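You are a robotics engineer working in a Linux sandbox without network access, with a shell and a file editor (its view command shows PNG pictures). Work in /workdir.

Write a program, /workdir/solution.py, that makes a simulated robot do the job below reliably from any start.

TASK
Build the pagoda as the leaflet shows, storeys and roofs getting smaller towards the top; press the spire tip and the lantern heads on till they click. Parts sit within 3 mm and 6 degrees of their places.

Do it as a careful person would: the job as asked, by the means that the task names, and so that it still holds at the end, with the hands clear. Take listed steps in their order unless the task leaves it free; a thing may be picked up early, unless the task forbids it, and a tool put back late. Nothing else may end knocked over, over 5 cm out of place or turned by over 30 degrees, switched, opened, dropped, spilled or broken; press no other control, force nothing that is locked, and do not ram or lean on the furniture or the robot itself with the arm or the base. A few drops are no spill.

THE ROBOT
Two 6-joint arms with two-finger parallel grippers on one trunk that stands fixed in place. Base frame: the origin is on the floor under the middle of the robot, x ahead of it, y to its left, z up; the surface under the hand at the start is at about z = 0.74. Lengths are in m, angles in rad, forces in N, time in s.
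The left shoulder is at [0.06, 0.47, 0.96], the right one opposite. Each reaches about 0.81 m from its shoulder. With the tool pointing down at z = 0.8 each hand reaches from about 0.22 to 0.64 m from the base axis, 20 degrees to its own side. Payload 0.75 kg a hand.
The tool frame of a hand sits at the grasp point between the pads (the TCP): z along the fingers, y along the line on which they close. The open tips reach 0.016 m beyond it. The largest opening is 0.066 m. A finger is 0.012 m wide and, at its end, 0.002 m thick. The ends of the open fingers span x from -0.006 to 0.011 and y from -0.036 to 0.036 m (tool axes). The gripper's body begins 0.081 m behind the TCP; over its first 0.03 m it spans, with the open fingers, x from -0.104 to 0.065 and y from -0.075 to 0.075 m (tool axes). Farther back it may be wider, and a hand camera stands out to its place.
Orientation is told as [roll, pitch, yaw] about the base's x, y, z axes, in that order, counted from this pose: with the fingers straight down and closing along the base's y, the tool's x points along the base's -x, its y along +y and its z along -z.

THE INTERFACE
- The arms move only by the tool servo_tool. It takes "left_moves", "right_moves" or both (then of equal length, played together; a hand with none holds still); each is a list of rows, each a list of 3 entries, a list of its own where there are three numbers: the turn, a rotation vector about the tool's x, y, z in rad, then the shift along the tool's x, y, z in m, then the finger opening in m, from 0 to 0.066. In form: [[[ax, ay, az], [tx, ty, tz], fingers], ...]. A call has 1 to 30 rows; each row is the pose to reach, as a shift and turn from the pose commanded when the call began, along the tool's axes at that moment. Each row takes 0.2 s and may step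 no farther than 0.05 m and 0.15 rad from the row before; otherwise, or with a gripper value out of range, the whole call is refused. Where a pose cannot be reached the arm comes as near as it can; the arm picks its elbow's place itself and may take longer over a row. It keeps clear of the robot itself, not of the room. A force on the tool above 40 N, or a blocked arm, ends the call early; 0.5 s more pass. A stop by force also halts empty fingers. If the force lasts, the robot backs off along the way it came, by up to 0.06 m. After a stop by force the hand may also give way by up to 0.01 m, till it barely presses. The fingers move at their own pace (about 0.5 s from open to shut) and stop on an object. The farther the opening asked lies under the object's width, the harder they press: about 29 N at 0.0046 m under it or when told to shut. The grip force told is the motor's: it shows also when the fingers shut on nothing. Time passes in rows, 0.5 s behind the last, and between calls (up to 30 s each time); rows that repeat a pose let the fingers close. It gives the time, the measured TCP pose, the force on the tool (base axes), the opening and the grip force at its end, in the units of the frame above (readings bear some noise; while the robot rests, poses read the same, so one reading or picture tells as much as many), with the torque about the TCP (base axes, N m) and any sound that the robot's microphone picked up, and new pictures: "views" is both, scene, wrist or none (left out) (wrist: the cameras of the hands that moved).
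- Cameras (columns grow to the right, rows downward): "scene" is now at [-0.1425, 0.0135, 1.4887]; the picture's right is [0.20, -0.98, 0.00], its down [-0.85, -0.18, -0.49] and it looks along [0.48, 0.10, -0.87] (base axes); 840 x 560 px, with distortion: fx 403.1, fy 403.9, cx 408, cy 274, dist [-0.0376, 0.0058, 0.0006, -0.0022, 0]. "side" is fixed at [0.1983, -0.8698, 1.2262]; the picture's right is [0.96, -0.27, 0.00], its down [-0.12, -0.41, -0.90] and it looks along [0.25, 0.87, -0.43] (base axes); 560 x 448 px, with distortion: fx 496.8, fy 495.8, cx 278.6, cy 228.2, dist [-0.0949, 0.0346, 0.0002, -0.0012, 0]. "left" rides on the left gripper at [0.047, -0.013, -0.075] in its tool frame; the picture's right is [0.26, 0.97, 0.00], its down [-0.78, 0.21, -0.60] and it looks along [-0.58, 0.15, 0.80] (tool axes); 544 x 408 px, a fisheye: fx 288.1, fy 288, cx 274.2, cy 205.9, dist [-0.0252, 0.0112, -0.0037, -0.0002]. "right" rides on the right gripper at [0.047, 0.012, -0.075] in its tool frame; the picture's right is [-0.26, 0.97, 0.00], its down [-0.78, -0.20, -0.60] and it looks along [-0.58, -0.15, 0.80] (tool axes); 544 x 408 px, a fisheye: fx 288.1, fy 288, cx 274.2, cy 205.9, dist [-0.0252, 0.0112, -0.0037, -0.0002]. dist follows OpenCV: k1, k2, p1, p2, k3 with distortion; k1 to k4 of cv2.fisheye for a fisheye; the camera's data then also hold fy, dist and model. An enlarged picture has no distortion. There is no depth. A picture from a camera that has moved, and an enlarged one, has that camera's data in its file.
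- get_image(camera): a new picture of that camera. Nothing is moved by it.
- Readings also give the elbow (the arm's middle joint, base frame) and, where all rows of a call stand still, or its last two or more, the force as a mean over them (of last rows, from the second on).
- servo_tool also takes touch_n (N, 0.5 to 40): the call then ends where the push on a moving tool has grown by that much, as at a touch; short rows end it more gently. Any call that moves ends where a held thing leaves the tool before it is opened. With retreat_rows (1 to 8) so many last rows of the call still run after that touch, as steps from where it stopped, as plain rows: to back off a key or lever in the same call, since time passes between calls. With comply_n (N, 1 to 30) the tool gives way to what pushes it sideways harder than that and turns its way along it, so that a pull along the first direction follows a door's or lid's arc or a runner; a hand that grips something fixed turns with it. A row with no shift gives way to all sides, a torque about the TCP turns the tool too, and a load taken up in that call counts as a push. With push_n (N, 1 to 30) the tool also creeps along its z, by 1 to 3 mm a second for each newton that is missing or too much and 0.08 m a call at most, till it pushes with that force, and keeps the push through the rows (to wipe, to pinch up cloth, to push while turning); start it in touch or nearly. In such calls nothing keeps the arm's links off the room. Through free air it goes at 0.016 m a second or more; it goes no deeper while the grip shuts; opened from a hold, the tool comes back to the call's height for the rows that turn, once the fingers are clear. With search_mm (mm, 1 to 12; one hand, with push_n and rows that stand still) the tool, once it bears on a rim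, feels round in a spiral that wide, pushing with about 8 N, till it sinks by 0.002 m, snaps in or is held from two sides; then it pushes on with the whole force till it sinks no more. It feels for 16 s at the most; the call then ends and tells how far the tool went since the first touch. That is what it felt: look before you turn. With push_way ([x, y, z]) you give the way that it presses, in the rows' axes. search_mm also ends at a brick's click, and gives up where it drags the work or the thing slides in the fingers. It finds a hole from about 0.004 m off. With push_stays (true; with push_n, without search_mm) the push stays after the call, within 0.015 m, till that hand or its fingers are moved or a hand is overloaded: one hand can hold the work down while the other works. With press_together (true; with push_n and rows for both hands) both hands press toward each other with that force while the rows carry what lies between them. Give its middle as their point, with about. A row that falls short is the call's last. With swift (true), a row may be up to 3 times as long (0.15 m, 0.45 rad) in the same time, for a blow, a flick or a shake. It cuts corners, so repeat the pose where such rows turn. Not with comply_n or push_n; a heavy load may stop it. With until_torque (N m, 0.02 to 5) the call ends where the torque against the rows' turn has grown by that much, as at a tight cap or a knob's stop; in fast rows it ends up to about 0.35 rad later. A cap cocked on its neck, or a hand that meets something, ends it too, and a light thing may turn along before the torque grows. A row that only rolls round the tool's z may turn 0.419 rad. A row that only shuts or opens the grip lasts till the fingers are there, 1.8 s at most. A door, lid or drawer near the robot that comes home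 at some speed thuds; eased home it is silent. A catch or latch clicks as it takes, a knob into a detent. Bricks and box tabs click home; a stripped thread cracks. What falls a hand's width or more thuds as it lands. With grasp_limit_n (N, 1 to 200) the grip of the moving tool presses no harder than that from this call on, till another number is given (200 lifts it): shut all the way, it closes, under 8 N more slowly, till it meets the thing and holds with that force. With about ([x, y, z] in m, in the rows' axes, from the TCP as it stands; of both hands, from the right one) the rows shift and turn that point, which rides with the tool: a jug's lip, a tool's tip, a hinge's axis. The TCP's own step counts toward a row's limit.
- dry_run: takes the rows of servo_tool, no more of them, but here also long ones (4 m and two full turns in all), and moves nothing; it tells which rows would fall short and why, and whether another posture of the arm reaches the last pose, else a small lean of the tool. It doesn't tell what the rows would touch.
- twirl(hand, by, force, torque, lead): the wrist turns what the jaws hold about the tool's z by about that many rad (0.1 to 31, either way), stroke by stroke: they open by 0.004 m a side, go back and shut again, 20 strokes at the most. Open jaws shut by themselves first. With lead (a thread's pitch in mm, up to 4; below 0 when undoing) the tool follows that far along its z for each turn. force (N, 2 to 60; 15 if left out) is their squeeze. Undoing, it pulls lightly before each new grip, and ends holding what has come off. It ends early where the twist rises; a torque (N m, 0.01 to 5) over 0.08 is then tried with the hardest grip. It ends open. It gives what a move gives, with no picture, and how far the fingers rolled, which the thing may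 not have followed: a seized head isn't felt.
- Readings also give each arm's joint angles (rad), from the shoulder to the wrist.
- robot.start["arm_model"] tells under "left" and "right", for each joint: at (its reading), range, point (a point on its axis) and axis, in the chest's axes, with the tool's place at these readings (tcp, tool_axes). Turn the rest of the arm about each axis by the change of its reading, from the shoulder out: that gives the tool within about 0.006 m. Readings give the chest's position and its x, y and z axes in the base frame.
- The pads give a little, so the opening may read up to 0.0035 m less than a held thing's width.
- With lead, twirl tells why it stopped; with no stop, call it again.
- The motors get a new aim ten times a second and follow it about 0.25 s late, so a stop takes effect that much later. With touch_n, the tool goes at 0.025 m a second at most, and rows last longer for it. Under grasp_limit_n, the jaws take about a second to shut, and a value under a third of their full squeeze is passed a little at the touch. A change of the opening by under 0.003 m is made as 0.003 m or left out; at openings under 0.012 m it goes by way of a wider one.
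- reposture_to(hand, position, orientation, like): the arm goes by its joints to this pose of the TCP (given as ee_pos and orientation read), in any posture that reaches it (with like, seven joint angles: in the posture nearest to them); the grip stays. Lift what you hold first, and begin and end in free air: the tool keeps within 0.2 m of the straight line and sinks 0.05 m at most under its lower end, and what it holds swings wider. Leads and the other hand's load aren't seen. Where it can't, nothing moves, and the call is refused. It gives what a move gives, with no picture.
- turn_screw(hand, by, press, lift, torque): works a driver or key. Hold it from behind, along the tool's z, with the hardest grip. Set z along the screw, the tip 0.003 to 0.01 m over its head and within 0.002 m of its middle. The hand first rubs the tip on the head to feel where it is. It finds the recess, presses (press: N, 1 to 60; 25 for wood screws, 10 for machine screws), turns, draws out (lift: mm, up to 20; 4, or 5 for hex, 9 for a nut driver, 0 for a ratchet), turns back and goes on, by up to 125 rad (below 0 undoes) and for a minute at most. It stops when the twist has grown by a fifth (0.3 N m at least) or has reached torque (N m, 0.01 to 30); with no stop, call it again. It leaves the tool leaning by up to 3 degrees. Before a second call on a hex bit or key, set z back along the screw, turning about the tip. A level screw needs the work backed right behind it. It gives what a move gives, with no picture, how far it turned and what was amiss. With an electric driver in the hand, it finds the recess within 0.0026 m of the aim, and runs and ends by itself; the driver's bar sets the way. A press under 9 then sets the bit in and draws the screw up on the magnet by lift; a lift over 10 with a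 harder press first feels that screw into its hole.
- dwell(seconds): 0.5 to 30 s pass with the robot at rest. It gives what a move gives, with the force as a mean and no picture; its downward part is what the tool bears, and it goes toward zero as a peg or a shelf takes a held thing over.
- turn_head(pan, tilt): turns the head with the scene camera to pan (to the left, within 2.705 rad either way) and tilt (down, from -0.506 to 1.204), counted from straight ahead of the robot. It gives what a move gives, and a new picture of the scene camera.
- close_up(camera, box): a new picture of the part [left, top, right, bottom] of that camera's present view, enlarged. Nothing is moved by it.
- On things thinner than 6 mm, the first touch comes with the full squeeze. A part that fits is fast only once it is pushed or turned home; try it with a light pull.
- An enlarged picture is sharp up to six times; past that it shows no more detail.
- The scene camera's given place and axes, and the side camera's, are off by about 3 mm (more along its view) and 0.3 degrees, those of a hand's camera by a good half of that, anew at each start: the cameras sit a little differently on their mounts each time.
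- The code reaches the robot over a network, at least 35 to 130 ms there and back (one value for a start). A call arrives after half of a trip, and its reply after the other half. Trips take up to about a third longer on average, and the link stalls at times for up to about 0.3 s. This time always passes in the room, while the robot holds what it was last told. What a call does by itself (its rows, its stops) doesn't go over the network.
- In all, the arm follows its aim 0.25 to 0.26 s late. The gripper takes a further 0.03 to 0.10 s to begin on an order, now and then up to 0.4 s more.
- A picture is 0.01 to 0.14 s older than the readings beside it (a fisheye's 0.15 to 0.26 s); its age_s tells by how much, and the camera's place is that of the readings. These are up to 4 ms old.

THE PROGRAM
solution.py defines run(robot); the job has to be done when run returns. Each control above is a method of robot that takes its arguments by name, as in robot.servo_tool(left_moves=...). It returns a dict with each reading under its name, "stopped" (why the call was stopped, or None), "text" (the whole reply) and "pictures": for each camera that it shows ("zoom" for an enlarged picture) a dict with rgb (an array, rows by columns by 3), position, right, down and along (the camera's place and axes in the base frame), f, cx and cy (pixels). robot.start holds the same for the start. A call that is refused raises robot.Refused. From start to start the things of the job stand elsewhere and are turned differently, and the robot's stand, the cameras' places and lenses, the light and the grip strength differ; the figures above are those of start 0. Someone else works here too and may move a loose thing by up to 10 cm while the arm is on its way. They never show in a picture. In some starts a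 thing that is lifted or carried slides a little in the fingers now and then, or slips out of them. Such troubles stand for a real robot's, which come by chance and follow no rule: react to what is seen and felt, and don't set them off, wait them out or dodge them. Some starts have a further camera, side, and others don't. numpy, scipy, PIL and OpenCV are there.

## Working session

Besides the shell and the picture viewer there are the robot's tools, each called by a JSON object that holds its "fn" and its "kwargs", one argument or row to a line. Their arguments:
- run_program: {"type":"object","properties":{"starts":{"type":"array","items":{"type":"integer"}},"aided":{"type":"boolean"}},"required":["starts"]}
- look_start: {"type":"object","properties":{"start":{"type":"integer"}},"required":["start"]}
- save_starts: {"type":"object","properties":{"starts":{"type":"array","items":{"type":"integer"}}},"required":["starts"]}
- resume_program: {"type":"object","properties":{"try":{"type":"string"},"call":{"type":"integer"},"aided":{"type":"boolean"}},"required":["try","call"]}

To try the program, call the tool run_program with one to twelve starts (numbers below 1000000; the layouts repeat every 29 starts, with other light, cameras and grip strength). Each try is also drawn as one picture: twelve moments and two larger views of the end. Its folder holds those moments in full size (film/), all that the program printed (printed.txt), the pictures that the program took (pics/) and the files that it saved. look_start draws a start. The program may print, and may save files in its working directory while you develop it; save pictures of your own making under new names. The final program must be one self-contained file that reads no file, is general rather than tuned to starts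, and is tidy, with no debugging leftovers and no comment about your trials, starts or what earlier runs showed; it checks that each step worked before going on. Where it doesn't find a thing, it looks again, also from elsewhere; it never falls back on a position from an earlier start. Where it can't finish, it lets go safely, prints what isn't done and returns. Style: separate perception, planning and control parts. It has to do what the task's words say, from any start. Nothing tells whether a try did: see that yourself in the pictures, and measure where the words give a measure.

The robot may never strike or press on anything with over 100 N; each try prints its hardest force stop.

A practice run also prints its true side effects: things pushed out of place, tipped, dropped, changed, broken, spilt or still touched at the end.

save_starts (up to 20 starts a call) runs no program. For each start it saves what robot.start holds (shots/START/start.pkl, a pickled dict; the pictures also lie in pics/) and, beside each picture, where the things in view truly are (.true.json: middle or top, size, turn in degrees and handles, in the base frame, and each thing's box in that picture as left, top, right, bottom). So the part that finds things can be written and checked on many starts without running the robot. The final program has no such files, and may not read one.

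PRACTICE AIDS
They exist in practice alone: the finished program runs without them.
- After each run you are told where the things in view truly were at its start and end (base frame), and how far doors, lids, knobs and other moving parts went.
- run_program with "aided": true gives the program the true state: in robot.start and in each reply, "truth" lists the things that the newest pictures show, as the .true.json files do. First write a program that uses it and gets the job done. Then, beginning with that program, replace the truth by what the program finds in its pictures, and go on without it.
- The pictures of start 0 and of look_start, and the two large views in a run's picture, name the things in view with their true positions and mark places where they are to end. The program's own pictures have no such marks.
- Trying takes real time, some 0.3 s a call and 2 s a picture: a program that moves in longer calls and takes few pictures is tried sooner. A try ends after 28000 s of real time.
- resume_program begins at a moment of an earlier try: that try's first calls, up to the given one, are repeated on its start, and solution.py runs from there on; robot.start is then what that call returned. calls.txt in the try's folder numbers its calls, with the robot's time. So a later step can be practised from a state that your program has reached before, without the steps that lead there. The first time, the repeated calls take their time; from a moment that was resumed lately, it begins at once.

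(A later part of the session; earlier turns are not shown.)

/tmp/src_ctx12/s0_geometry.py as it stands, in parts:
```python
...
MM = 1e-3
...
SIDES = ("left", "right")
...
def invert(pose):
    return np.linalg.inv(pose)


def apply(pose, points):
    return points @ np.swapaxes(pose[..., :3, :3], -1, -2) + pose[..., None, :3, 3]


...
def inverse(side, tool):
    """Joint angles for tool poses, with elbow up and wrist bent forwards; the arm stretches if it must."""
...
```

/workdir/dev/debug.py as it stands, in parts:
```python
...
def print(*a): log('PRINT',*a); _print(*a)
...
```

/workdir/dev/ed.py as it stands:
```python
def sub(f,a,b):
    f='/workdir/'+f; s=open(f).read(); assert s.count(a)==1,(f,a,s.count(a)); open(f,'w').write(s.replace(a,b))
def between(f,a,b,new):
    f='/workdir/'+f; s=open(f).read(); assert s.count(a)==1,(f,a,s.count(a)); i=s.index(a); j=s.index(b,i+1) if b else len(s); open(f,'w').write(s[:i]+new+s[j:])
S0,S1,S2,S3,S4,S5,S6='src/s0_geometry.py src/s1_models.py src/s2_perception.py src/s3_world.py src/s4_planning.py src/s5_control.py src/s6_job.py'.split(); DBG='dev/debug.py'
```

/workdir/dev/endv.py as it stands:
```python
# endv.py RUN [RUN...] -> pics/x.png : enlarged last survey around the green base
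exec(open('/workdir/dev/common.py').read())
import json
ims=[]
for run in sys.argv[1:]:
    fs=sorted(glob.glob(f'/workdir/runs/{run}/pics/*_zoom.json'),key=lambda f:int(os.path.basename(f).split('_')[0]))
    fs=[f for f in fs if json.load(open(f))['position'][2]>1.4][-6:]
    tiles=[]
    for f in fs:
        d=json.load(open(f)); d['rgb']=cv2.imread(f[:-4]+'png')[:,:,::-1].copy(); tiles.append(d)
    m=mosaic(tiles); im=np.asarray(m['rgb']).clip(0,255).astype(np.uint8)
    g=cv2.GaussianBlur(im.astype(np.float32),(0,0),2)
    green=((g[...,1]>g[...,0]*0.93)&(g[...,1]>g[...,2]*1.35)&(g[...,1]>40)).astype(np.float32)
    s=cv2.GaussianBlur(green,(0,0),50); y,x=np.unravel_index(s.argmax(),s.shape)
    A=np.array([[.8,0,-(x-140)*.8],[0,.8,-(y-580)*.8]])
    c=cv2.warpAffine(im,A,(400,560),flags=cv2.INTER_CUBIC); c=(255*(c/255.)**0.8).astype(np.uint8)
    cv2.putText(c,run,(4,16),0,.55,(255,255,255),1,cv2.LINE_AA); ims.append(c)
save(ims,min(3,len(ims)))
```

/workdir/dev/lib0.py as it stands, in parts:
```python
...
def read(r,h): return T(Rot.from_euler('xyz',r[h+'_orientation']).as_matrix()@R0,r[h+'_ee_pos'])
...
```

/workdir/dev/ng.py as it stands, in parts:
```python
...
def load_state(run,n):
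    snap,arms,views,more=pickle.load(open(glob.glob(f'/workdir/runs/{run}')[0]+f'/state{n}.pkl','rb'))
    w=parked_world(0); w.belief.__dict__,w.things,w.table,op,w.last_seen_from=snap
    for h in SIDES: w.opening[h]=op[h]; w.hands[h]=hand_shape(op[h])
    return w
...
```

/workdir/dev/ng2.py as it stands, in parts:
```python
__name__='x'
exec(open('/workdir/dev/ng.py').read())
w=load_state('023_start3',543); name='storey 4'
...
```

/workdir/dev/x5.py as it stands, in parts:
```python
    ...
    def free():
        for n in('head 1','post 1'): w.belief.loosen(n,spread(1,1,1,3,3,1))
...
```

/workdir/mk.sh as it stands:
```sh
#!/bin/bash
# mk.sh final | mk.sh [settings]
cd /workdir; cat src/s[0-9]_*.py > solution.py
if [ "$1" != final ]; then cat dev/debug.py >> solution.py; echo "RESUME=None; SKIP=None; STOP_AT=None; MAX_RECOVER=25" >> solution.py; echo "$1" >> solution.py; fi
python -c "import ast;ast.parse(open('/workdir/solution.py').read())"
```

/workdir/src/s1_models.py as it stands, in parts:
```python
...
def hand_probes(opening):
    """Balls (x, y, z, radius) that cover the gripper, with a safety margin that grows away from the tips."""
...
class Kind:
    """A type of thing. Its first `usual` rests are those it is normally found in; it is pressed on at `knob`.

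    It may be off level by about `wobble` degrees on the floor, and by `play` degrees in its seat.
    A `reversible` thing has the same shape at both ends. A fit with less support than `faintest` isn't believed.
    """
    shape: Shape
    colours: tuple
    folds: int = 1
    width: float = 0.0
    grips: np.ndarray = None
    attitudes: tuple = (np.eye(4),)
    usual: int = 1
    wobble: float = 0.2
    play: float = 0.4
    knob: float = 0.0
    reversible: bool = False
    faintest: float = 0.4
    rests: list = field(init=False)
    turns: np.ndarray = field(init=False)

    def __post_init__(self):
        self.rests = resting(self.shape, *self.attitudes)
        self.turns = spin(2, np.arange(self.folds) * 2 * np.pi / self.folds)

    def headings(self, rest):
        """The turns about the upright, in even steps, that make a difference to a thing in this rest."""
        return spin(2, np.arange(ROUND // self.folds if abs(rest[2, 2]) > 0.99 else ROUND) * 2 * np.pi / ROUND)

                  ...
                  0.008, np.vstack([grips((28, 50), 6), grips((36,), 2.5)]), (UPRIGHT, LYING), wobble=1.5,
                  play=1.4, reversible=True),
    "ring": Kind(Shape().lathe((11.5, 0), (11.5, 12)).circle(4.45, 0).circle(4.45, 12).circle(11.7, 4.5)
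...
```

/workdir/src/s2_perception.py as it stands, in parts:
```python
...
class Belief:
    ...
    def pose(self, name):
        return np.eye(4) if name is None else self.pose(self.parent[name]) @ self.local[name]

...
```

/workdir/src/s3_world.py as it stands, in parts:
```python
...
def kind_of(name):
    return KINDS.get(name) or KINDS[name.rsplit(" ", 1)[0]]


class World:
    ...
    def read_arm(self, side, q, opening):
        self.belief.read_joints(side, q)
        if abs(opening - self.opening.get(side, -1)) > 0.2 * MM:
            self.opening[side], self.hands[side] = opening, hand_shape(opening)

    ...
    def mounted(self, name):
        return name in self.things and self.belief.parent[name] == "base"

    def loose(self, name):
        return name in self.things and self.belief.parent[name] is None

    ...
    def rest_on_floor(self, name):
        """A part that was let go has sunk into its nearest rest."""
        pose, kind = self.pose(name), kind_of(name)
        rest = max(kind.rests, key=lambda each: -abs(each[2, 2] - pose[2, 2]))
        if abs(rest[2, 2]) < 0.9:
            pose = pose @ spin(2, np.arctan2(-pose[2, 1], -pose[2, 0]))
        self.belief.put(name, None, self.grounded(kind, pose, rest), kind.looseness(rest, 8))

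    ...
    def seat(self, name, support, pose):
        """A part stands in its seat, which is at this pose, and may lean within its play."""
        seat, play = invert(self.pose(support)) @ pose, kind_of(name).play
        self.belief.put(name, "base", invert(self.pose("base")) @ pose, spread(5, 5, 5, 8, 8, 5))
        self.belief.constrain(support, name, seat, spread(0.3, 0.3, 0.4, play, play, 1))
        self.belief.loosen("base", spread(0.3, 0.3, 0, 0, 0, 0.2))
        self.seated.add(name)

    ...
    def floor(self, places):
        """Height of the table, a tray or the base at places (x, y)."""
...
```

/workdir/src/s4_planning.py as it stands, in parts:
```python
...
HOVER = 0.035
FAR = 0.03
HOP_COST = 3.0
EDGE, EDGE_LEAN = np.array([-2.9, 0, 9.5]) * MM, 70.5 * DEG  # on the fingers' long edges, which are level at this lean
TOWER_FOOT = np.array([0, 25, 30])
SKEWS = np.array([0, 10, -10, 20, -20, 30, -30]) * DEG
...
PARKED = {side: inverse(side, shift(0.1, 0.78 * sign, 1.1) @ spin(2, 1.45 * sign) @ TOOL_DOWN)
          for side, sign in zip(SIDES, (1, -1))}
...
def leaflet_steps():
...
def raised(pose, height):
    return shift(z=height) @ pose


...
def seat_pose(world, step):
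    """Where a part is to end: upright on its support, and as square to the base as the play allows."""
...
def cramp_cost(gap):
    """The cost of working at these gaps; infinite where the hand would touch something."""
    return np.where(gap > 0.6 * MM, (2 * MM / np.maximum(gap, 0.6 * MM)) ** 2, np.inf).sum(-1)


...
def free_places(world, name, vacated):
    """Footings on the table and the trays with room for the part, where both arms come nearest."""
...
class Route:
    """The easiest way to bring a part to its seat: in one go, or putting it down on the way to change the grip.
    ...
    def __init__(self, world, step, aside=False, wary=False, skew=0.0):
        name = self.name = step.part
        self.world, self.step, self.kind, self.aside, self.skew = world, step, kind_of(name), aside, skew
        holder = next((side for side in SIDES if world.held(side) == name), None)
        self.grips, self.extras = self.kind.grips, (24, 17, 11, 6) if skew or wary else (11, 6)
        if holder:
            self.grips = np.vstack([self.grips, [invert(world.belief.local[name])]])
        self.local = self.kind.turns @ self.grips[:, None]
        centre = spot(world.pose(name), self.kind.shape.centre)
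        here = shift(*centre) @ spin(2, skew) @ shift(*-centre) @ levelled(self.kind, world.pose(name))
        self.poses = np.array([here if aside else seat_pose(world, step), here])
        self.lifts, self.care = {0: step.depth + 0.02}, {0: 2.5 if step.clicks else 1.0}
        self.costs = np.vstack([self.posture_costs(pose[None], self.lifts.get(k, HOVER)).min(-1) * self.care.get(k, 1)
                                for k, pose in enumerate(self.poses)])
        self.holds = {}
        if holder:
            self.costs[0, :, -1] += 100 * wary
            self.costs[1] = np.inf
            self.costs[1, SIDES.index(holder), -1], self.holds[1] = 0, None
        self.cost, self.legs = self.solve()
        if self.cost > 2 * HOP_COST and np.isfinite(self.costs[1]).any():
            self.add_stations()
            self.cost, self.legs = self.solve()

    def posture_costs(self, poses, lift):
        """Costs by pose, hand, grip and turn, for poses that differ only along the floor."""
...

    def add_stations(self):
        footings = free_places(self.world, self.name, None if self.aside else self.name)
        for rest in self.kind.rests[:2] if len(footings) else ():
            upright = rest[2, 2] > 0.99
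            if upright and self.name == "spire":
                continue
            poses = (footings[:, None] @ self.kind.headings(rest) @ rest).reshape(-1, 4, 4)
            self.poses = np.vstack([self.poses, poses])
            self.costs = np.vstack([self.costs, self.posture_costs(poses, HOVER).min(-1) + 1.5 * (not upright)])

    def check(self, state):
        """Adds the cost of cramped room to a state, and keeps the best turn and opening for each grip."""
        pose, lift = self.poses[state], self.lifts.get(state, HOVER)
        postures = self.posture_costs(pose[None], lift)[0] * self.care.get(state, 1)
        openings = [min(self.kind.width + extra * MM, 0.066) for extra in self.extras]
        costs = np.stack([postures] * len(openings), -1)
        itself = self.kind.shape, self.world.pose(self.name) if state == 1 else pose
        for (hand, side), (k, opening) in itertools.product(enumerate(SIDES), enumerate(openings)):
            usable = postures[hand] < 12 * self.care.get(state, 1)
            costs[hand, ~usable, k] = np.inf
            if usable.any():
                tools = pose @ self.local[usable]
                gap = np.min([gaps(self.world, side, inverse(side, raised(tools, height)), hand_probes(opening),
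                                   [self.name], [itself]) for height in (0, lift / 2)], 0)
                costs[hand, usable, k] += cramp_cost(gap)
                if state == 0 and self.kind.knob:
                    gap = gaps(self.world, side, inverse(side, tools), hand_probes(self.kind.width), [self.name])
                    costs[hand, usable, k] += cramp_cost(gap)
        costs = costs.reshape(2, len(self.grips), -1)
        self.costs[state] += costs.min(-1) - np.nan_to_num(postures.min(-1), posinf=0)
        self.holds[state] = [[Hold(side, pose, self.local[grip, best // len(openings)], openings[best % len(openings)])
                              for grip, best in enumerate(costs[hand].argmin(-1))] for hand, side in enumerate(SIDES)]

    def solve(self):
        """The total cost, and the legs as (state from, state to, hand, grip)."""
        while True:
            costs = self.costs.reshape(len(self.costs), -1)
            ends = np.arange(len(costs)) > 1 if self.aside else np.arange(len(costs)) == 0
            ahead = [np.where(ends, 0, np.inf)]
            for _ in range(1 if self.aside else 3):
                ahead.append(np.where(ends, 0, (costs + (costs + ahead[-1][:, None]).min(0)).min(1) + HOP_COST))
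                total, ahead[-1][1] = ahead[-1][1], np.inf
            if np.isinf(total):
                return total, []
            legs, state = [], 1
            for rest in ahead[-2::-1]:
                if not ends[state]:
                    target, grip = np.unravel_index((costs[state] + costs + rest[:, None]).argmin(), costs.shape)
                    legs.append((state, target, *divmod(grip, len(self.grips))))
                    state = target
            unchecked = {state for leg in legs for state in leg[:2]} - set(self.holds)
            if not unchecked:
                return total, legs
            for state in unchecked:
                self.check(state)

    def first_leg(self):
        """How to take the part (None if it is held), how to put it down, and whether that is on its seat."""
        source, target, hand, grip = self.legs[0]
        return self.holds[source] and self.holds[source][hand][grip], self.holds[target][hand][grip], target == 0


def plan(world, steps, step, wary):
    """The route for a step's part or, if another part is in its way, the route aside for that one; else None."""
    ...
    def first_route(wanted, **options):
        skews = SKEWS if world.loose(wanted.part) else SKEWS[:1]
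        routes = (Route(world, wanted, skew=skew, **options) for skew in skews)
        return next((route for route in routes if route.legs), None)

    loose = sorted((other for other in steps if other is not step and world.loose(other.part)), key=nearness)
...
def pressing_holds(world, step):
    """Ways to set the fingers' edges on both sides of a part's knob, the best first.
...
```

```bash
cd /workdir; cp -r src /tmp/src_ctx13; python - <<'EOF'
exec(open('/workdir/dev/ed.py').read())
sub(S1,'''    A `reversible` thing has the same shape at both ends. A fit with less support than `faintest` isn't believed.
''','''    A `reversible` thing has the same shape at both ends; a `slender` one doesn't stand free.
    A fit with less support than `faintest` isn't believed.
''')
sub(S1,'''    reversible: bool = False
''','''    reversible: bool = False
    slender: bool = False
''')
sub(S1,'''play=1.4, reversible=True),''','''play=1.4, reversible=True, slender=True),''')
sub(S4,'''FAR = 0.03
HOP_COST = 3.0
''','''TIGHT, FAR = 0.0006, 0.03  # the least gap to work at, and the widest that matters
HOP_COST, MOST_CHECKS = 3.0, 120
''')
sub(S4,'''np.where(gap > 0.6 * MM, (2 * MM / np.maximum(gap, 0.6 * MM)) ** 2, np.inf)''','''np.where(gap > TIGHT, (2 * MM / np.maximum(gap, TIGHT)) ** 2, np.inf)''')
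sub(S4,'''        self.holds = {}
''','''        self.holds, self.takeable = {}, np.ones(self.costs.shape, bool)
''')
between(S4,'''    def add_stations(self):''','''    def check(self, state):''','''    def add_stations(self):
        """Adds poses on the floor. A slender part may be let go just above it, from a grip that couldn't take it."""
        footings = free_places(self.world, self.name, None if self.aside else self.name)
        probes, drop = hand_probes(self.kind.width), 0.003 * self.kind.slender
        for rest in self.kind.rests[self.kind.slender:2] if len(footings) else ():
            poses = raised(footings[:, None] @ self.kind.headings(rest) @ rest, drop).reshape(-1, 4, 4)
            gap = (apply(rest @ self.local, probes[:, :3])[..., 2] - probes[:, 3]).min(-1).max(-1)
            costs = self.posture_costs(poses, HOVER).min(-1) + 1.5 * (rest[2, 2] < 0.99)
            self.poses = np.vstack([self.poses, poses])
            self.costs = np.vstack([self.costs, np.where(gap + drop > TIGHT, costs, np.inf)])
            self.takeable = np.vstack([self.takeable, np.broadcast_to(gap > TIGHT, costs.shape)])

''')
between(S4,'''    def solve(self):''','''    def first_leg(self):''','''    def solve(self):
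        """The total cost, and the legs as (state from, state to, hand, grip)."""
        while True:
            puts = self.costs.reshape(len(self.costs), -1)
            takes = np.where(self.takeable, self.costs, np.inf).reshape(puts.shape)
            ends = np.arange(len(puts)) > 1 if self.aside else np.arange(len(puts)) == 0
            ahead = [np.where(ends, 0, np.inf)]
            for _ in range(1 if self.aside else 3):
                ahead.append(np.where(ends, 0, (takes + (puts + ahead[-1][:, None]).min(0)).min(1) + HOP_COST))
                total, ahead[-1][1] = ahead[-1][1], np.inf
            if np.isinf(total):
                return total, []
            legs, state = [], 1
            for rest in ahead[-2::-1]:
                if not ends[state]:
                    target, grip = np.unravel_index((takes[state] + puts + rest[:, None]).argmin(), puts.shape)
                    legs.append((state, target, *divmod(grip, len(self.grips))))
                    state = target
            unchecked = {state for leg in legs for state in leg[:2]} - set(self.holds)
            if not unchecked:
                return total, legs
            for state in unchecked:
                self.check(state)
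            if len(self.holds) > MOST_CHECKS:
                self.costs[~np.isin(range(len(puts)), list(self.holds))] = np.inf

''')
EOF
grep -n "def apply" -A6 src/s0_geometry.py; cat dev/ed.py
cat > dev/sim.py <<'EOF'
# sim.py run/state ... : ideal execution of the plan
__name__='x'
exec(open('/workdir/dev/ng.py').read())
np.seterr(all='ignore')
ROUTES=[]; _ri=Route.__init__
def ri(s,*a,**k): _ri(s,*a,**k); ROUTES.append(len(s.holds))
Route.__init__=ri
def sim(w,only=None):
    steps=leaflet_steps(); out=[]
    for h in SIDES: w.read_arm(h,PARKED[h],.066)
    for st in steps:
        if st.part not in w.things: out.append(st.part+' MISSING'); w.things.add(st.part)
        elif not w.mounted(st.part) and (only is None or st.part.startswith(only)):
            txt=''; t=time.process_time(); ROUTES.clear(); cost=None
            for it in range(10):
                r=plan(w,steps,st,False)
                if r is None: txt+=' NONE!!!'; break
                take,put,last=r.first_leg(); cost=cost or r.cost
                if take:
                    T=take.pose@take.grip; w.read_arm(take.side,inverse(take.side,T),kind_of(r.name).width)
                    w.belief.put(r.name,take.side+' hand',invert(take.grip),np.eye(6)*1e-6)
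                    txt+=' '+(f'<{r.name}>' if r.aside else '')+take.side[0].upper()+'%.0f'%np.degrees(np.arccos(min(1,-T[2,2])))+('s' if r.skew else '')
                else:
                    T=put.pose@put.grip; txt+='-%.0f'%np.degrees(np.arccos(min(1,-T[2,2])))
                    w.belief.put(r.name,None,put.pose,np.eye(6)*1e-6); w.read_arm(put.side,PARKED[put.side],.066)
                    if last: break
                    w.rest_on_floor(r.name)
            else: txt+=' LOOP!!!'
            t=time.process_time()-t
            if only or '!' in txt or '<' in txt or 's' in txt or cost>12 or t>8 or txt.count('-')>2 or st.part in('spire','tip'): out.append(f'{st.part}{txt} c{cost or 0:.0f} {t:.0f}s k{max(ROUTES)}')
        w.seat(st.part,st.support,seat_pose(w,st))
        if st.clicks and not pressing_holds(w,st): out.append(st.part+' NO PRESS!!!')
    return out
if len(sys.argv)>1 and sys.argv[0].endswith('sim.py'):
  for a in sys.argv[1:]:
    run,n=a.split(':'); print(int(run.split('start')[1])%29,'; '.join(sim(load_state(run,n))),flush=True)
EOF
time python dev/sim.py 035_start72:13
```

```text
51:def apply(pose, points):
52-    return points @ np.swapaxes(pose[..., :3, :3], -1, -2) + pose[..., None, :3, 3]
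53-
54-
55-def spot(pose, point):
56-    return pose[..., :3, :3] @ point + pose[..., :3, 3]
57-
def sub(f,a,b):
    f='/workdir/'+f; s=open(f).read(); assert s.count(a)==1,(f,a,s.count(a)); open(f,'w').write(s.replace(a,b))
def between(f,a,b,new):
    f='/workdir/'+f; s=open(f).read(); assert s.count(a)==1,(f,a,s.count(a)); i=s.index(a); j=s.index(b,i+1) if b else len(s); open(f,'w').write(s[:i]+new+s[j:])
S0,S1,S2,S3,S4,S5,S6='src/s0_geometry.py src/s1_models.py src/s2_perception.py src/s3_world.py src/s4_planning.py src/s5_control.py src/s6_job.py'.split(); DBG='dev/debug.py'
14 head 2 R0-0 L0-0 c9 15s k5; storey 4 R45s-45 L0-0 c16 4s k30; spire R44-45 L0-90 c25 23s k42; ring 1 R0-0 L15-15 c9 18s k10; ring 3 R0-0 L15-15 c9 16s k9; tip R1-0 L45-45 c21 20s k107
real	1m24.267s
user	1m56.312s
sys	0m2.962s
```

```bash
cd /workdir; cat > dev/simp.py <<'EOF'
exec(open('/workdir/dev/sim.py').read())
import cProfile,pstats
w=load_state('035_start72',13)
cProfile.runctx("print(sim(w,('head 2','spire','tip','ring 1')))",globals(),globals(),'/tmp/prof')
pstats.Stats('/tmp/prof').sort_stats('cumtime').print_stats(22)
EOF
OMP_NUM_THREADS=1 OPENBLAS_NUM_THREADS=1 python dev/simp.py | cut -c1-150 | grep -v '^$'; sed -n '/^class Shape/,/^def /p' src/s1_models.py
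```

```text
['head 2 R0-0 L0-0 c9 9s k5', 'spire R44-45 L0-90 c25 17s k42', 'ring 1 R0-0 L15-15 c9 12s k10', 'tip R1-0 L45-45 c21 20s k107']
Sun Jan  3 23:13:08 2027    /tmp/prof
         6709828 function calls (6613921 primitive calls) in 57.893 seconds
   Ordered by: cumulative time
   List reduced from 263 to 22 due to restriction <22>
   ncalls  tottime  percall  cumtime  percall filename:lineno(function)
        1    0.000    0.000   57.893   57.893 {built-in method builtins.exec}
        1    0.000    0.000   57.893   57.893 <string>:1(<module>)
        1    0.012    0.012   57.893   57.893 <string>:8(sim)
       16    0.001    0.000   57.644    3.603 /workdir/src/s4_planning.py:327(plan)
       16    0.000    0.000   57.601    3.600 /workdir/src/s4_planning.py:337(first_route)
   116/48    0.000    0.000   57.601    1.200 {built-in method builtins.next}
       32    0.000    0.000   57.601    1.800 /workdir/src/s4_planning.py:340(<genexpr>)
       32    0.000    0.000   57.601    1.800 /workdir/src/s4_planning.py:339(<genexpr>)
       16    0.000    0.000   57.601    3.600 <string>:6(ri)
       16    0.003    0.000   57.600    3.600 /workdir/src/s4_planning.py:223(__init__)
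       28    0.275    0.010   41.968    1.499 /workdir/src/s4_planning.py:295(solve)
      289    0.268    0.001   41.525    0.144 /workdir/src/s4_planning.py:272(check)
     2338    7.654    0.003   38.676    0.017 /workdir/src/s4_planning.py:106(gaps)
   670885   23.949    0.000   23.949    0.000 {method 'reduce' of 'numpy.ufunc' objects}
   412690    0.199    0.000   20.961    0.000 {method 'max' of 'numpy.ndarray' objects}
    58826    4.691    0.000   19.588    0.000 /workdir/src/s1_models.py:105(distance)
       12    0.040    0.003   15.473    1.289 /workdir/src/s4_planning.py:260(add_stations)
      341    0.405    0.001   13.540    0.040 /workdir/src/s4_planning.py:247(posture_costs)
     2058    2.434    0.001   12.122    0.006 /workdir/src/s4_planning.py:94(posture_cost)
     4404    5.286    0.001    9.873    0.002 /workdir/src/s0_geometry.py:98(inverse)
    23254    3.023    0.000    3.434    0.000 /workdir/src/s0_geometry.py:38(spin)
class Shape:
    """A rigid thing: samples of its edges, cones that give outlines, and convex solids that fill it.

    Its details are a shape of faint edges, which only an enlarged picture from near by shows.
    """

    def __init__(self, details=None):
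        self.points, self.tangents, self.corners = np.zeros((3, 0, 3))
        self.cones, self.solids, self.pieces, self.details = [], [], [], details

    def _add(self, points, tangents):
        self.points = np.vstack([self.points, points * MM])
        self.tangents = np.vstack([self.tangents, np.broadcast_to(tangents, points.shape)])

    def line(self, a, b, count=None):
        a, b = np.array(a, float), np.array(b, float)
        count = count or int(np.clip(1.3 * np.sqrt(norm(b - a)), 2, 24))
        share = 0.05 + 0.9 * (np.arange(count)[:, None] + 0.5) / count
        self._add(a + share * (b - a), (b - a) / norm(b - a))

    def loop(self, corners):
        for a, b in zip(corners, np.roll(corners, -1, 0)):
            self.line(a, b)

    def circle(self, radius, z, x=0.0, y=0.0):
        angle = np.linspace(0, 2 * np.pi, int(10 + 2 * radius), endpoint=False)
        cos, sin = np.cos(angle), np.sin(angle)
        self._add(np.c_[x + radius * cos, y + radius * sin, z + 0 * cos], np.c_[-sin, cos, 0 * cos])
        return self

    def solid(self, *corners):
        corners = np.vstack(corners) * MM
        self.solids.append(np.unique(ConvexHull(corners).equations.round(7), axis=0))
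        self.pieces.append(corners)
        self.corners = np.vstack(self.pieces)
        return self

    def block(self, low, high):
        self.loop(low)
        self.loop(high)
        for a, b in zip(low, high):
            self.line(a, b)
        return self.solid(low, high)

    def lathe(self, *profile, rims=None, x=0.0, y=0.0):
        """A turned body from (radius, height) pairs; rims lists the pairs that are sharp edges."""
        angle = np.arange(16) * np.pi / 8
        for index, (radius, z) in enumerate(profile):
            if rims is None or index in rims:
                self.circle(radius, z, x, y)
        for low, high in zip(profile, profile[1:]):
            self.cones.append(np.r_[low, high, x, y] * MM)
            self.solid(*[np.c_[x + 0.99 * r * np.cos(angle), y + 0.99 * r * np.sin(angle), z + 0 * angle]
                         for r, z in (low, high)])
        return self

    def peg(self, z, y=0.0):
        low, neck, top = (rectangle(w, w, z + h, y) for w, h in ((23.7, 0), (23.7, 7.5), (21.3, 10)))
        self.block(low, neck).loop(top)
        return self.solid(neck, top)

    @property
    def centre(self):
        return (self.corners.min(0) + self.corners.max(0)) / 2

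    @property
    def radius(self):
        return norm(self.corners - self.centre, axis=1).max()

    def outline(self, eye, detailed=False):
        """Edge samples and their directions, with the outlines of round faces as seen from the eye."""
        edges = [self, self.details] if detailed and self.details else [self]
        points, tangents = [each.points for each in edges], [each.tangents for each in edges]
        for r0, z0, r1, z1, x, y in self.cones:
            cosine = (r0 + (r1 - r0) / (z1 - z0) * (eye[2] - z0)) / (norm(eye[:2] - [x, y]) + 1e-9)
            count = int(2 + (z1 - z0) / 0.0025)
            share = (np.arange(count)[:, None] + 0.5) / count
            for sign in (-1, 1) if abs(cosine) < 1 else ():
                angle = np.arctan2(eye[1] - y, eye[0] - x) + sign * np.arccos(cosine)
                a, b = (np.array([x + r * np.cos(angle), y + r * np.sin(angle), z]) for r, z in ((r0, z0), (r1, z1)))
                points.append(a + share * (b - a))
                tangents.append(np.tile((b - a) / norm(b - a), (count, 1)))
        return np.vstack(points), np.vstack(tangents)

    def hides(self, eye, points, grow=-0.1 * MM):
        """Which points lie behind this shape, seen from the eye."""
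        hidden = np.zeros(len(points), bool)
        for planes in self.solids:
            near = planes[:, :3] @ eye + planes[:, 3] - grow
            far = points @ planes[:, :3].T + planes[:, 3] - grow
            crossing = near / (near - far + 1e-12)
            enter = np.where(near > 0, np.where(far > 0, 2, crossing), 0).max(1)
            leave = np.where((near <= 0) & (far > 0), crossing, 1).min(1)
            hidden |= enter < leave
        return hidden

    def distance(self, points):
        """A lower bound on the distance of points from this shape; below zero inside it."""
        return np.min([(points @ planes[:, :3].T + planes[:, 3]).max(-1) for planes in self.solids], 0)


def base_shape():
```

```bash
cd /workdir; python - <<'EOF'
exec(open('/workdir/dev/ed.py').read())
sub(S4,'''HOP_COST, MOST_CHECKS = 3.0, 120''','''HOP_COST, MOST_CHECKS = 3.0, 160''')
sub(S4,'''        skews = SKEWS if world.loose(wanted.part) else SKEWS[:1]
        routes = (Route(world, wanted, skew=skew, **options) for skew in skews)
        return next((route for route in routes if route.legs), None)
''','''        for skew in SKEWS if world.loose(wanted.part) else SKEWS[:1]:
            route = Route(world, wanted, skew=skew, **options)
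            if route.can_take():
                return route if route.legs else None
        return None
''')
sub(S4,'''        if self.cost > 2 * HOP_COST and np.isfinite(self.costs[1]).any():
            self.add_stations()
            self.cost, self.legs = self.solve()
''','''        if self.cost > 2 * HOP_COST and self.can_take():
            self.add_stations()
            self.cost, self.legs = self.solve()

    def can_take(self):
        return np.isfinite(self.costs[1]).any()
''')
EOF
export OMP_NUM_THREADS=1 OPENBLAS_NUM_THREADS=1
(python dev/sim.py 031_start0:12 031_start1:12 035_start60:13 031_start3:13 030_start4:13 035_start63:13 030_start6:13 030_start7:13 031_start8:13 030_start9:13 030_start10:13 030_start11:13 031_start12:13 > /tmp/simA.txt 2>&1 &
python dev/sim.py 031_start13:12 031_start15:13 035_start74:13 034_start46:13 034_start47:13 034_start48:13 035_start78:13 035_start80:13 029_start25:13 029_start27:13 035_start86:13 028_start24:208 > /tmp/simB.txt 2>&1; wait); cat /tmp/simA.txt /tmp/simB.txt
```

```text
Still running in the background as job /tmp/bash_jobs.1000/23af9157da49 (pid 6079).
```

```bash
cat /tmp/simA.txt /tmp/simB.txt | sed -E 's/(; )?(head|ring|post) [0-9] R[0-9]+-[0-9]+ L[0-9]+-[0-9]+ c([0-9]|1[0-2]) [0-9]+s k[0-9]+//g' | cut -c1-260
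```

```text
0 ; spire R30-30 c6 1s k2; tip R45-45 c15 2s k2
1 ; spire R45-45 c7 2s k2; tip R31-60 c15 3s k2
2 storey 1 R45-45 c12 1s k2; storey 5 R45s-45 c14 1s k2; spire R45-45 c9 3s k2; tip R0-0 L45-45 c20 17s k67
3 ; storey 4 R30-30 L15-15 c13 1s k8; storey 5 R45s-45 L15-15 c17 3s k17; spire R60-60 c10 3s k2; tip R30-60 c15 3s k2
4 ; spire R60-60 c11 3s k2; tip R15-15 L15-15 c13 8s k8
5 storey 5 R45s-45 L15-15 c17 3s k18; spire R60-60 c10 3s k2; tip R15-75 c19 3s k7
6 storey 1 R30-30 L15-15 c13 1s k8; spire R60-60 c10 3s k2; tip R30-60 c17 2s k2
7 storey 4 R45-45 L0-0 c16 2s k19; spire R60-60 c11 3s k2; tip R15-75 c19 3s k10
8 storey 1 R30-30 L0-0 c13 2s k15; spire L30-30 c6 1s k2; tip L30-60 c17 3s k2
9 ; storey 5 R30-30 L0-0 c12 3s k34; spire R45-45 c8 3s k2; tip R15-75 c20 3s k6
10 storey 1 R30s-30 L0-0 c14 1s k8; spire R60-60 c11 3s k2; tip R30-60 c20 6s k38
11 ; spire R45-45 c7 2s k2; tip R30-60 c15 2s k2
12 spire L30-30 c6 2s k2; tip R0-0 L45-45 c21 26s k151
13 storey 5 R45-45 c12 1s k2; spire R45-45 c7 2s k2; tip R0-0 R45-45 c21 29s k161
15 storey 1 R45-45 L0-0 c16 2s k14; spire L31-30 c6 1s k2; tip L45-45 c14 3s k2
16 storey 4 R30-30 L30-30 c13 2s k15; spire R60-60 c11 3s k2; tip R30-60 c19 2s k2
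17 storey 5 R45-45 L0-0 c17 3s k28; spire L30-30 c6 1s k2; tip L45-45 c14 3s k2
18 storey 4 R30-30 L0-0 c14 2s k14; spire R45-45 c10 3s k2; tip R30-60 c15 3s k2
19 storey 4 R30-30 L15-15 c13 3s k30; spire R45-45 c10 3s k2; tip R30-60 c16 3s k2
20 ; storey 1 R45-45 c13 1s k2; spire R45-45 c7 2s k2; tip R15-0 L45-45 c28 29s k161
22 storey 4 L45-45 c12 1s k2; spire R60-60 c16 3s k2; tip R0-0 L45-45 c20 20s k111
25 ; storey 5 R45-45 L0-0 c17 3s k25; spire L45-45 c9 2s k2; tip L45-45 c15 2s k2
27 storey 1 R45s-45 c14 1s k2; spire R45-45 c8 2s k2; tip R30-60 c15 2s k2
28 ; storey 5 R30-30 L30-30 c14 2s k25; spire R45-45 c8 2s k2; tip R30-60 c16 2s k2
24 spire R60-60 c12 3s k2; tip R0-0 L45-45 c20 24s k134
```

```bash
cd /workdir; sed -i 's/HOP_COST, MOST_CHECKS = 3.0, 160/HOP_COST, MOST_CHECKS = 3.0, 300/' src/s4_planning.py; ./mk.sh ""; awk 'length>120' src/*.py
```

```text
(no output)
```

{"fn": "run_program", "kwargs": {
  "starts": [101,108,110,111,113,100,106]
}}

```text
start 101: the program ran to its end; ended at 2325 s after 1184 calls; force stops 0; side effects: none; picture: runs/036_start101/film.png
truly, at the start (base frame, m): pagoda base middle [0.462, 0.19, 0.76], turned -82.0 degrees; stone stairs middle [0.367, 0.001, 0.761], turned 170.0 degrees; first storey middle [0.55, -0.17, 0.758], turned -90.0 degrees; first roof middle [0.552, 0.379, 0.762], turned -95.0 degrees; second storey middle [0.475, 0.0, 0.758], turned -90.0 degrees; second roof middle [0.413, 0.386, 0.762], turned -95.0 degrees; third storey middle [0.475, -0.085, 0.758], turned -90.0 degrees; third roof middle [0.574, 0.523, 0.762], turned -95.0 degrees; fourth storey middle [0.55, 0.0, 0.758], turned -90.0 degrees; fourth roof middle [0.351, 0.542, 0.762], turned -95.0 degrees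; fifth storey middle [0.577, -0.071, 0.758], turned 76.0 degrees; fifth roof middle [0.454, 0.562, 0.765], turned -179.0 degrees; spire middle [0.475, -0.175, 0.777], turned -90.0 degrees; spire ring middle [0.544, -0.262, 0.746], turned -44.0 degrees; spire ring middle [0.4, -0.055, 0.752], turned -90.0 degrees; spire ring middle [0.44, -0.24, 0.746], turned 64.0 degrees
truly, at the end (base frame, m): pagoda base middle [0.462, 0.19, 0.76], turned -82.0 degrees; stone stairs middle [0.431, 0.185, 0.761], turned -82.0 degrees; first storey middle [0.487, 0.193, 0.784], turned 98.0 degrees; first roof middle [0.487, 0.193, 0.804], turned -82.0 degrees; second storey middle [0.486, 0.192, 0.821], turned -172.0 degrees; second roof middle [0.487, 0.193, 0.842], turned -172.0 degrees; third storey middle [0.486, 0.193, 0.859], turned -82.0 degrees; third roof middle [0.487, 0.192, 0.879], turned 98.0 degrees; fourth storey middle [0.487, 0.193, 0.896], turned -82.0 degrees; fourth roof middle [0.486, 0.193, 0.916], turned 98.0 degrees; fifth storey middle [0.486, 0.193, 0.934], turned -172.0 degrees; fifth roof middle [0.486, 0.193, 0.956], turned 98.0 degrees; spire middle [0.5, -0.142, 0.75], turned 16.0 degrees; spire ring middle [0.544, -0.262, 0.746], turned -44.0 degrees; spire ring middle [0.4, -0.055, 0.752], turned -90.0 degrees; spire ring middle [0.44, -0.24, 0.746], turned 64.0 degrees
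Trouble: the head 2 isn't on its seat.
Trouble: the fingers didn't close on the head 2.
Trouble: the fingers didn't close on the head 2.
Trouble: the head 2 didn't click.
Trouble: the head 2 isn't on its seat.
Trouble: the head 2 isn't as it was.
Trouble: the head 2 isn't as it was.
Trouble: the post 2 isn't as it was.
Trouble: the fingers didn't close on the post 2.
Trouble: the post 2 isn't as it was.
Trouble: the post 2 isn't as it was.
Trouble: no grip brings the post 2 to its seat.
Trouble: the post 2 isn't as it was.
Trouble: no grip brings the post 2 to its seat.
Trouble: no grip brings the spire to its seat.
Trouble: no grip brings the spire to its seat.
Trouble: no grip brings the spire to its seat.
Trouble: no grip brings the spire to its seat.
Trouble: no grip brings the spire to its seat.
Trouble: no grip brings the spire to its seat.
Trouble: no grip brings the spire to its seat.
Trouble: no grip brings the spire to its seat.
Trouble: no grip brings the spire to its seat.
Not done: post 2, head 2, spire, ring 1, ring 2, ring 3, tip.
calls 1184 looks 196 real 3763s cpu 1277s

start 108: the program ran to its end; ended at 1709 s after 1007 calls; force stops 0; side effects: none; picture: runs/036_start108/film.png
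truly, at the start (base frame, m): pagoda base middle [0.458, 0.122, 0.76], turned 90.0 degrees; stone stairs middle [0.308, -0.077, 0.761], turned -3.0 degrees; first storey middle [0.55, -0.22, 0.758], turned -90.0 degrees; first roof middle [0.557, 0.312, 0.762], turned -90.0 degrees; second storey middle [0.475, -0.05, 0.758], turned -90.0 degrees; second roof middle [0.418, 0.308, 0.762], turned -90.0 degrees; third storey middle [0.475, -0.135, 0.758], turned -90.0 degrees; third roof middle [0.595, 0.449, 0.762], turned 87.0 degrees; fourth storey middle [0.675, -0.14, 0.752], turned -50.0 degrees; fourth roof middle [0.343, 0.458, 0.762], turned -90.0 degrees; fifth storey middle [0.548, -0.112, 0.758], turned 18.0 degrees; fifth roof middle [0.469, 0.545, 0.759], turned -83.0 degrees; spire middle [0.475, -0.225, 0.777], turned -90.0 degrees; spire ring middle [0.4, -0.05, 0.752], turned -90.0 degrees; spire ring middle [0.372, -0.13, 0.752], turned -132.0 degrees; spire ring middle [0.363, -0.186, 0.752], turned -12.0 degrees
truly, at the end (base frame, m): pagoda base middle [0.458, 0.122, 0.76], turned 90.0 degrees; stone stairs middle [0.489, 0.122, 0.761], turned 90.0 degrees; first storey middle [0.433, 0.122, 0.784], turned 0.0 degrees; first roof middle [0.433, 0.122, 0.804], turned -91.0 degrees; second storey middle [0.433, 0.122, 0.821], turned -91.0 degrees; second roof middle [0.433, 0.122, 0.842], turned 179.0 degrees; third storey middle [0.433, 0.122, 0.859], turned -91.0 degrees; third roof middle [0.433, 0.122, 0.879], turned 89.0 degrees; fourth storey middle [0.434, 0.122, 0.896], turned -1.0 degrees; fourth roof middle [0.434, 0.122, 0.916], turned 179.0 degrees; fifth storey middle [0.434, 0.122, 0.933], turned 90.0 degrees; fifth roof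 middle [0.433, 0.122, 0.956], turned 90.0 degrees; spire middle [0.434, 0.122, 0.99], turned -122.0 degrees; spire ring middle [0.433, 0.122, 0.981], turned -67.0 degrees; spire ring middle [0.433, 0.122, 0.993], turned 179.0 degrees; spire ring middle [0.433, 0.122, 1.005], turned 3.0 degrees
Trouble: the storey 5 isn't as it was.
The pagoda is built.
calls 1007 looks 178 real 2438s cpu 258s

start 110: the program ran to its end; ended at 1642 s after 1024 calls; force stops 0; side effects: none; picture: runs/036_start110/film.png
truly, at the start (base frame, m): pagoda base middle [0.384, 0.058, 0.76], turned -85.0 degrees; stone stairs middle [0.302, -0.359, 0.755], turned 179.0 degrees; first storey middle [0.558, -0.208, 0.758], turned -131.0 degrees; first roof middle [0.581, 0.281, 0.762], turned -168.0 degrees; second storey middle [0.475, -0.1, 0.758], turned -90.0 degrees; second roof middle [0.433, 0.258, 0.762], turned -158.0 degrees; third storey middle [0.332, -0.126, 0.758], turned -62.0 degrees; third roof middle [0.67, 0.403, 0.756], turned 174.0 degrees; fourth storey middle [0.653, -0.21, 0.752], turned 7.0 degrees; fourth roof middle [0.329, 0.395, 0.762], turned -83.0 degrees; fifth storey middle [0.574, -0.126, 0.758], turned -5.0 degrees; fifth roof middle [0.487, 0.426, 0.765], turned 161.0 degrees; spire middle [0.475, -0.275, 0.777], turned -90.0 degrees; spire ring middle [0.469, -0.158, 0.752], turned -40.0 degrees; spire ring middle [0.414, -0.16, 0.752], turned -42.0 degrees; spire ring middle [0.365, -0.226, 0.752], turned -144.0 degrees
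truly, at the end (base frame, m): pagoda base middle [0.384, 0.056, 0.76], turned -85.0 degrees; stone stairs middle [0.353, 0.053, 0.761], turned -85.0 degrees; first storey middle [0.409, 0.059, 0.784], turned 5.0 degrees; first roof middle [0.409, 0.059, 0.804], turned -85.0 degrees; second storey middle [0.409, 0.059, 0.821], turned 5.0 degrees; second roof middle [0.409, 0.059, 0.842], turned -85.0 degrees; third storey middle [0.409, 0.059, 0.859], turned -85.0 degrees; third roof middle [0.41, 0.059, 0.879], turned 95.0 degrees; fourth storey middle [0.41, 0.059, 0.896], turned 95.0 degrees; fourth roof middle [0.41, 0.059, 0.916], turned 95.0 degrees; fifth storey middle [0.41, 0.059, 0.933], turned 95.0 degrees; fifth roof middle [0.41, 0.059, 0.956], turned 5.0 degrees; spire middle [0.41, 0.059, 0.99], turned 63.0 degrees; spire ring middle [0.41, 0.06, 0.993], turned 119.0 degrees; spire ring middle [0.41, 0.059, 0.981], turned -123.0 degrees; spire ring middle [0.41, 0.06, 1.005], turned 135.0 degrees
The pagoda is built.
calls 1024 looks 171 real 2467s cpu 250s

start 111: the program ran to its end; ended at 1581 s after 981 calls; force stops 0; side effects: none; picture: runs/036_start111/film.png
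truly, at the start (base frame, m): pagoda base middle [0.405, 0.164, 0.76], turned -83.0 degrees; stone stairs middle [0.28, 0.0, 0.761], turned -90.0 degrees; first storey middle [0.5, -0.17, 0.758], turned -90.0 degrees; first roof middle [0.516, 0.334, 0.762], turned -176.0 degrees; second storey middle [0.425, 0.0, 0.758], turned -90.0 degrees; second roof middle [0.379, 0.358, 0.762], turned -92.0 degrees; third storey middle [0.425, -0.085, 0.758], turned -90.0 degrees; third roof middle [0.558, 0.5, 0.762], turned 9.0 degrees; fourth storey middle [0.491, -0.018, 0.758], turned 56.0 degrees; fourth roof middle [0.308, 0.51, 0.762], turned -92.0 degrees; fifth storey middle [0.599, -0.12, 0.752], turned -4.0 degrees; fifth roof middle [0.416, 0.592, 0.759], turned -119.0 degrees; spire middle [0.425, -0.175, 0.777], turned -90.0 degrees; spire ring middle [0.398, -0.258, 0.746], turned 136.0 degrees; spire ring middle [0.35, -0.055, 0.752], turned -90.0 degrees; spire ring middle [0.364, -0.106, 0.752], turned -5.0 degrees
truly, at the end (base frame, m): pagoda base middle [0.405, 0.164, 0.76], turned -83.0 degrees; stone stairs middle [0.376, 0.16, 0.761], turned -83.0 degrees; first storey middle [0.43, 0.167, 0.784], turned -83.0 degrees; first roof middle [0.43, 0.166, 0.804], turned -173.0 degrees; second storey middle [0.43, 0.167, 0.821], turned 97.0 degrees; second roof middle [0.429, 0.167, 0.842], turned -83.0 degrees; third storey middle [0.43, 0.166, 0.859], turned 7.0 degrees; third roof middle [0.43, 0.166, 0.879], turned 97.0 degrees; fourth storey middle [0.43, 0.166, 0.896], turned 97.0 degrees; fourth roof middle [0.43, 0.166, 0.916], turned 7.0 degrees; fifth storey middle [0.43, 0.166, 0.933], turned -83.0 degrees; fifth roof middle [0.43,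 0.166, 0.956], turned -173.0 degrees; spire middle [0.429, 0.165, 0.99], turned -158.0 degrees; spire ring middle [0.429, 0.165, 1.005], turned 46.0 degrees; spire ring middle [0.429, 0.165, 0.981], turned -47.0 degrees; spire ring middle [0.429, 0.165, 0.993], turned 102.0 degrees
The pagoda is built.
calls 981 looks 169 real 2376s cpu 251s

start 113: the program ran to its end; ended at 1915 s after 1101 calls; force stops 0; side effects: none; picture: runs/036_start113/film.png
truly, at the start (base frame, m): pagoda base middle [0.46, 0.17, 0.76], turned -90.0 degrees; stone stairs middle [0.302, -0.046, 0.761], turned 74.0 degrees; first storey middle [0.545, -0.162, 0.758], turned -90.0 degrees; first roof middle [0.565, 0.362, 0.762], turned -86.0 degrees; second storey middle [0.469, 0.008, 0.758], turned -90.0 degrees; second roof middle [0.427, 0.348, 0.762], turned -86.0 degrees; third storey middle [0.442, -0.07, 0.758], turned -17.0 degrees; third roof middle [0.699, 0.514, 0.756], turned -105.0 degrees; fourth storey middle [0.551, -0.09, 0.758], turned 22.0 degrees; fourth roof middle [0.341, 0.492, 0.762], turned -86.0 degrees; fifth storey middle [0.652, -0.135, 0.752], turned -57.0 degrees; fifth roof middle [0.524, 0.502, 0.765], turned 54.0 degrees; spire middle [0.47, -0.167, 0.777], turned -90.0 degrees; spire ring middle [0.392, -0.011, 0.752], turned -71.0 degrees; spire ring middle [0.576, -0.25, 0.746], turned 147.0 degrees; spire ring middle [0.452, -0.128, 0.752], turned -80.0 degrees
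truly, at the end (base frame, m): pagoda base middle [0.46, 0.17, 0.76], turned -90.0 degrees; stone stairs middle [0.429, 0.171, 0.761], turned -90.0 degrees; first storey middle [0.485, 0.17, 0.784], turned 90.0 degrees; first roof middle [0.485, 0.17, 0.804], turned -90.0 degrees; second storey middle [0.485, 0.17, 0.821], turned -90.0 degrees; second roof middle [0.484, 0.17, 0.842], turned -180.0 degrees; third storey middle [0.485, 0.17, 0.859], turned -90.0 degrees; third roof middle [0.485, 0.17, 0.879], turned 180.0 degrees; fourth storey middle [0.485, 0.17, 0.896], turned -90.0 degrees; fourth roof middle [0.484, 0.17, 0.916], turned 180.0 degrees; fifth storey middle [0.484, 0.17, 0.933], turned 179.0 degrees; fifth roof middle [0.484, 0.17, 0.956], turned 89.0 degrees; spire middle [0.485, 0.171, 0.99], turned 37.0 degrees; spire ring middle [0.485, 0.171, 0.993], turned -52.0 degrees; spire ring middle [0.485, 0.172, 1.005], turned 5.0 degrees; spire ring middle [0.485, 0.171, 0.981], turned 140.0 degrees
Trouble: the roof 4 isn't as it was.
The pagoda is built.
calls 1101 looks 193 real 2740s cpu 274s

start 100: the program ran to its end; ended at 1295 s after 843 calls; force stops 0; side effects: none; picture: runs/036_start100/film.png
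truly, at the start (base frame, m): pagoda base middle [0.455, 0.009, 0.76], turned -96.0 degrees; stone stairs middle [0.33, -0.15, 0.761], turned -90.0 degrees; first storey middle [0.55, -0.32, 0.758], turned -90.0 degrees; first roof middle [0.551, 0.203, 0.762], turned -90.0 degrees; second storey middle [0.459, -0.176, 0.758], turned -69.0 degrees; second roof middle [0.412, 0.198, 0.762], turned -90.0 degrees; third storey middle [0.554, -0.412, 0.752], turned -125.0 degrees; third roof middle [0.56, 0.349, 0.762], turned -90.0 degrees; fourth storey middle [0.559, -0.179, 0.758], turned -79.0 degrees; fourth roof middle [0.328, 0.325, 0.762], turned 105.0 degrees; fifth storey middle [0.708, -0.268, 0.752], turned 57.0 degrees; fifth roof middle [0.446, 0.348, 0.765], turned -90.0 degrees; spire middle [0.475, -0.325, 0.777], turned -90.0 degrees; spire ring middle [0.4, -0.15, 0.752], turned -90.0 degrees; spire ring middle [0.452, -0.404, 0.746], turned -107.0 degrees; spire ring middle [0.481, -0.278, 0.752], turned 134.0 degrees
truly, at the end (base frame, m): pagoda base middle [0.455, 0.009, 0.76], turned -96.0 degrees; stone stairs middle [0.424, 0.012, 0.761], turned -95.0 degrees; first storey middle [0.479, 0.006, 0.784], turned -96.0 degrees; first roof middle [0.479, 0.006, 0.804], turned -6.0 degrees; second storey middle [0.479, 0.006, 0.821], turned -96.0 degrees; second roof middle [0.479, 0.006, 0.842], turned 84.0 degrees; third storey middle [0.48, 0.006, 0.859], turned -96.0 degrees; third roof middle [0.479, 0.006, 0.879], turned -6.0 degrees; fourth storey middle [0.48, 0.006, 0.896], turned -96.0 degrees; fourth roof middle [0.48, 0.006, 0.916], turned -5.0 degrees; fifth storey middle [0.479, 0.006, 0.933], turned 175.0 degrees; fifth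 roof middle [0.479, 0.007, 0.956], turned 85.0 degrees; spire middle [0.479, 0.007, 0.99], turned -130.0 degrees; spire ring middle [0.479, 0.007, 0.981], turned -161.0 degrees; spire ring middle [0.479, 0.006, 1.005], turned -175.0 degrees; spire ring middle [0.479, 0.006, 0.993], turned 105.0 degrees
The pagoda is built.
calls 843 looks 154 real 1950s cpu 184s

start 106: the program ran to its end; ended at 1764 s after 1054 calls; force stops 0; side effects: none; picture: runs/036_start106/film.png
truly, at the start (base frame, m): pagoda base middle [0.444, 0.106, 0.76], turned -96.0 degrees; stone stairs middle [0.354, -0.04, 0.761], turned -45.0 degrees; first storey middle [0.649, -0.201, 0.752], turned -77.0 degrees; first roof middle [0.549, 0.274, 0.762], turned 179.0 degrees; second storey middle [0.475, -0.05, 0.758], turned -90.0 degrees; second roof middle [0.418, 0.308, 0.762], turned -90.0 degrees; third storey middle [0.475, -0.135, 0.758], turned -90.0 degrees; third roof middle [0.562, 0.441, 0.762], turned 91.0 degrees; fourth storey middle [0.637, -0.124, 0.752], turned -93.0 degrees; fourth roof middle [0.344, 0.438, 0.762], turned -8.0 degrees; fifth storey middle [0.563, -0.113, 0.758], turned -65.0 degrees; fifth roof middle [0.453, 0.458, 0.765], turned -90.0 degrees; spire middle [0.475, -0.225, 0.777], turned -90.0 degrees; spire ring middle [0.419, -0.066, 0.752], turned 161.0 degrees; spire ring middle [0.405, -0.131, 0.752], turned 70.0 degrees; spire ring middle [0.43, -0.223, 0.752], turned -177.0 degrees
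truly, at the end (base frame, m): pagoda base middle [0.444, 0.106, 0.76], turned -96.0 degrees; stone stairs middle [0.413, 0.109, 0.761], turned -96.0 degrees; first storey middle [0.468, 0.104, 0.784], turned -96.0 degrees; first roof middle [0.468, 0.104, 0.804], turned 174.0 degrees; second storey middle [0.468, 0.104, 0.821], turned -6.0 degrees; second roof middle [0.468, 0.104, 0.842], turned 174.0 degrees; third storey middle [0.468, 0.104, 0.859], turned 84.0 degrees; third roof middle [0.468, 0.104, 0.879], turned 84.0 degrees; fourth storey middle [0.468, 0.103, 0.896], turned 84.0 degrees; fourth roof middle [0.468, 0.103, 0.916], turned 84.0 degrees; fifth storey middle [0.468, 0.104, 0.933], turned 174.0 degrees; fifth roof middle [0.468, 0.104, 0.956], turned -6.0 degrees; spire middle [0.468, 0.104, 0.99], turned -131.0 degrees; spire ring middle [0.468, 0.104, 0.981], turned 104.0 degrees; spire ring middle [0.468, 0.103, 0.993], turned 18.0 degrees; spire ring middle [0.468, 0.103, 1.005], turned -99.0 degrees
The pagoda is built.
calls 1054 looks 180 real 2467s cpu 222s
```

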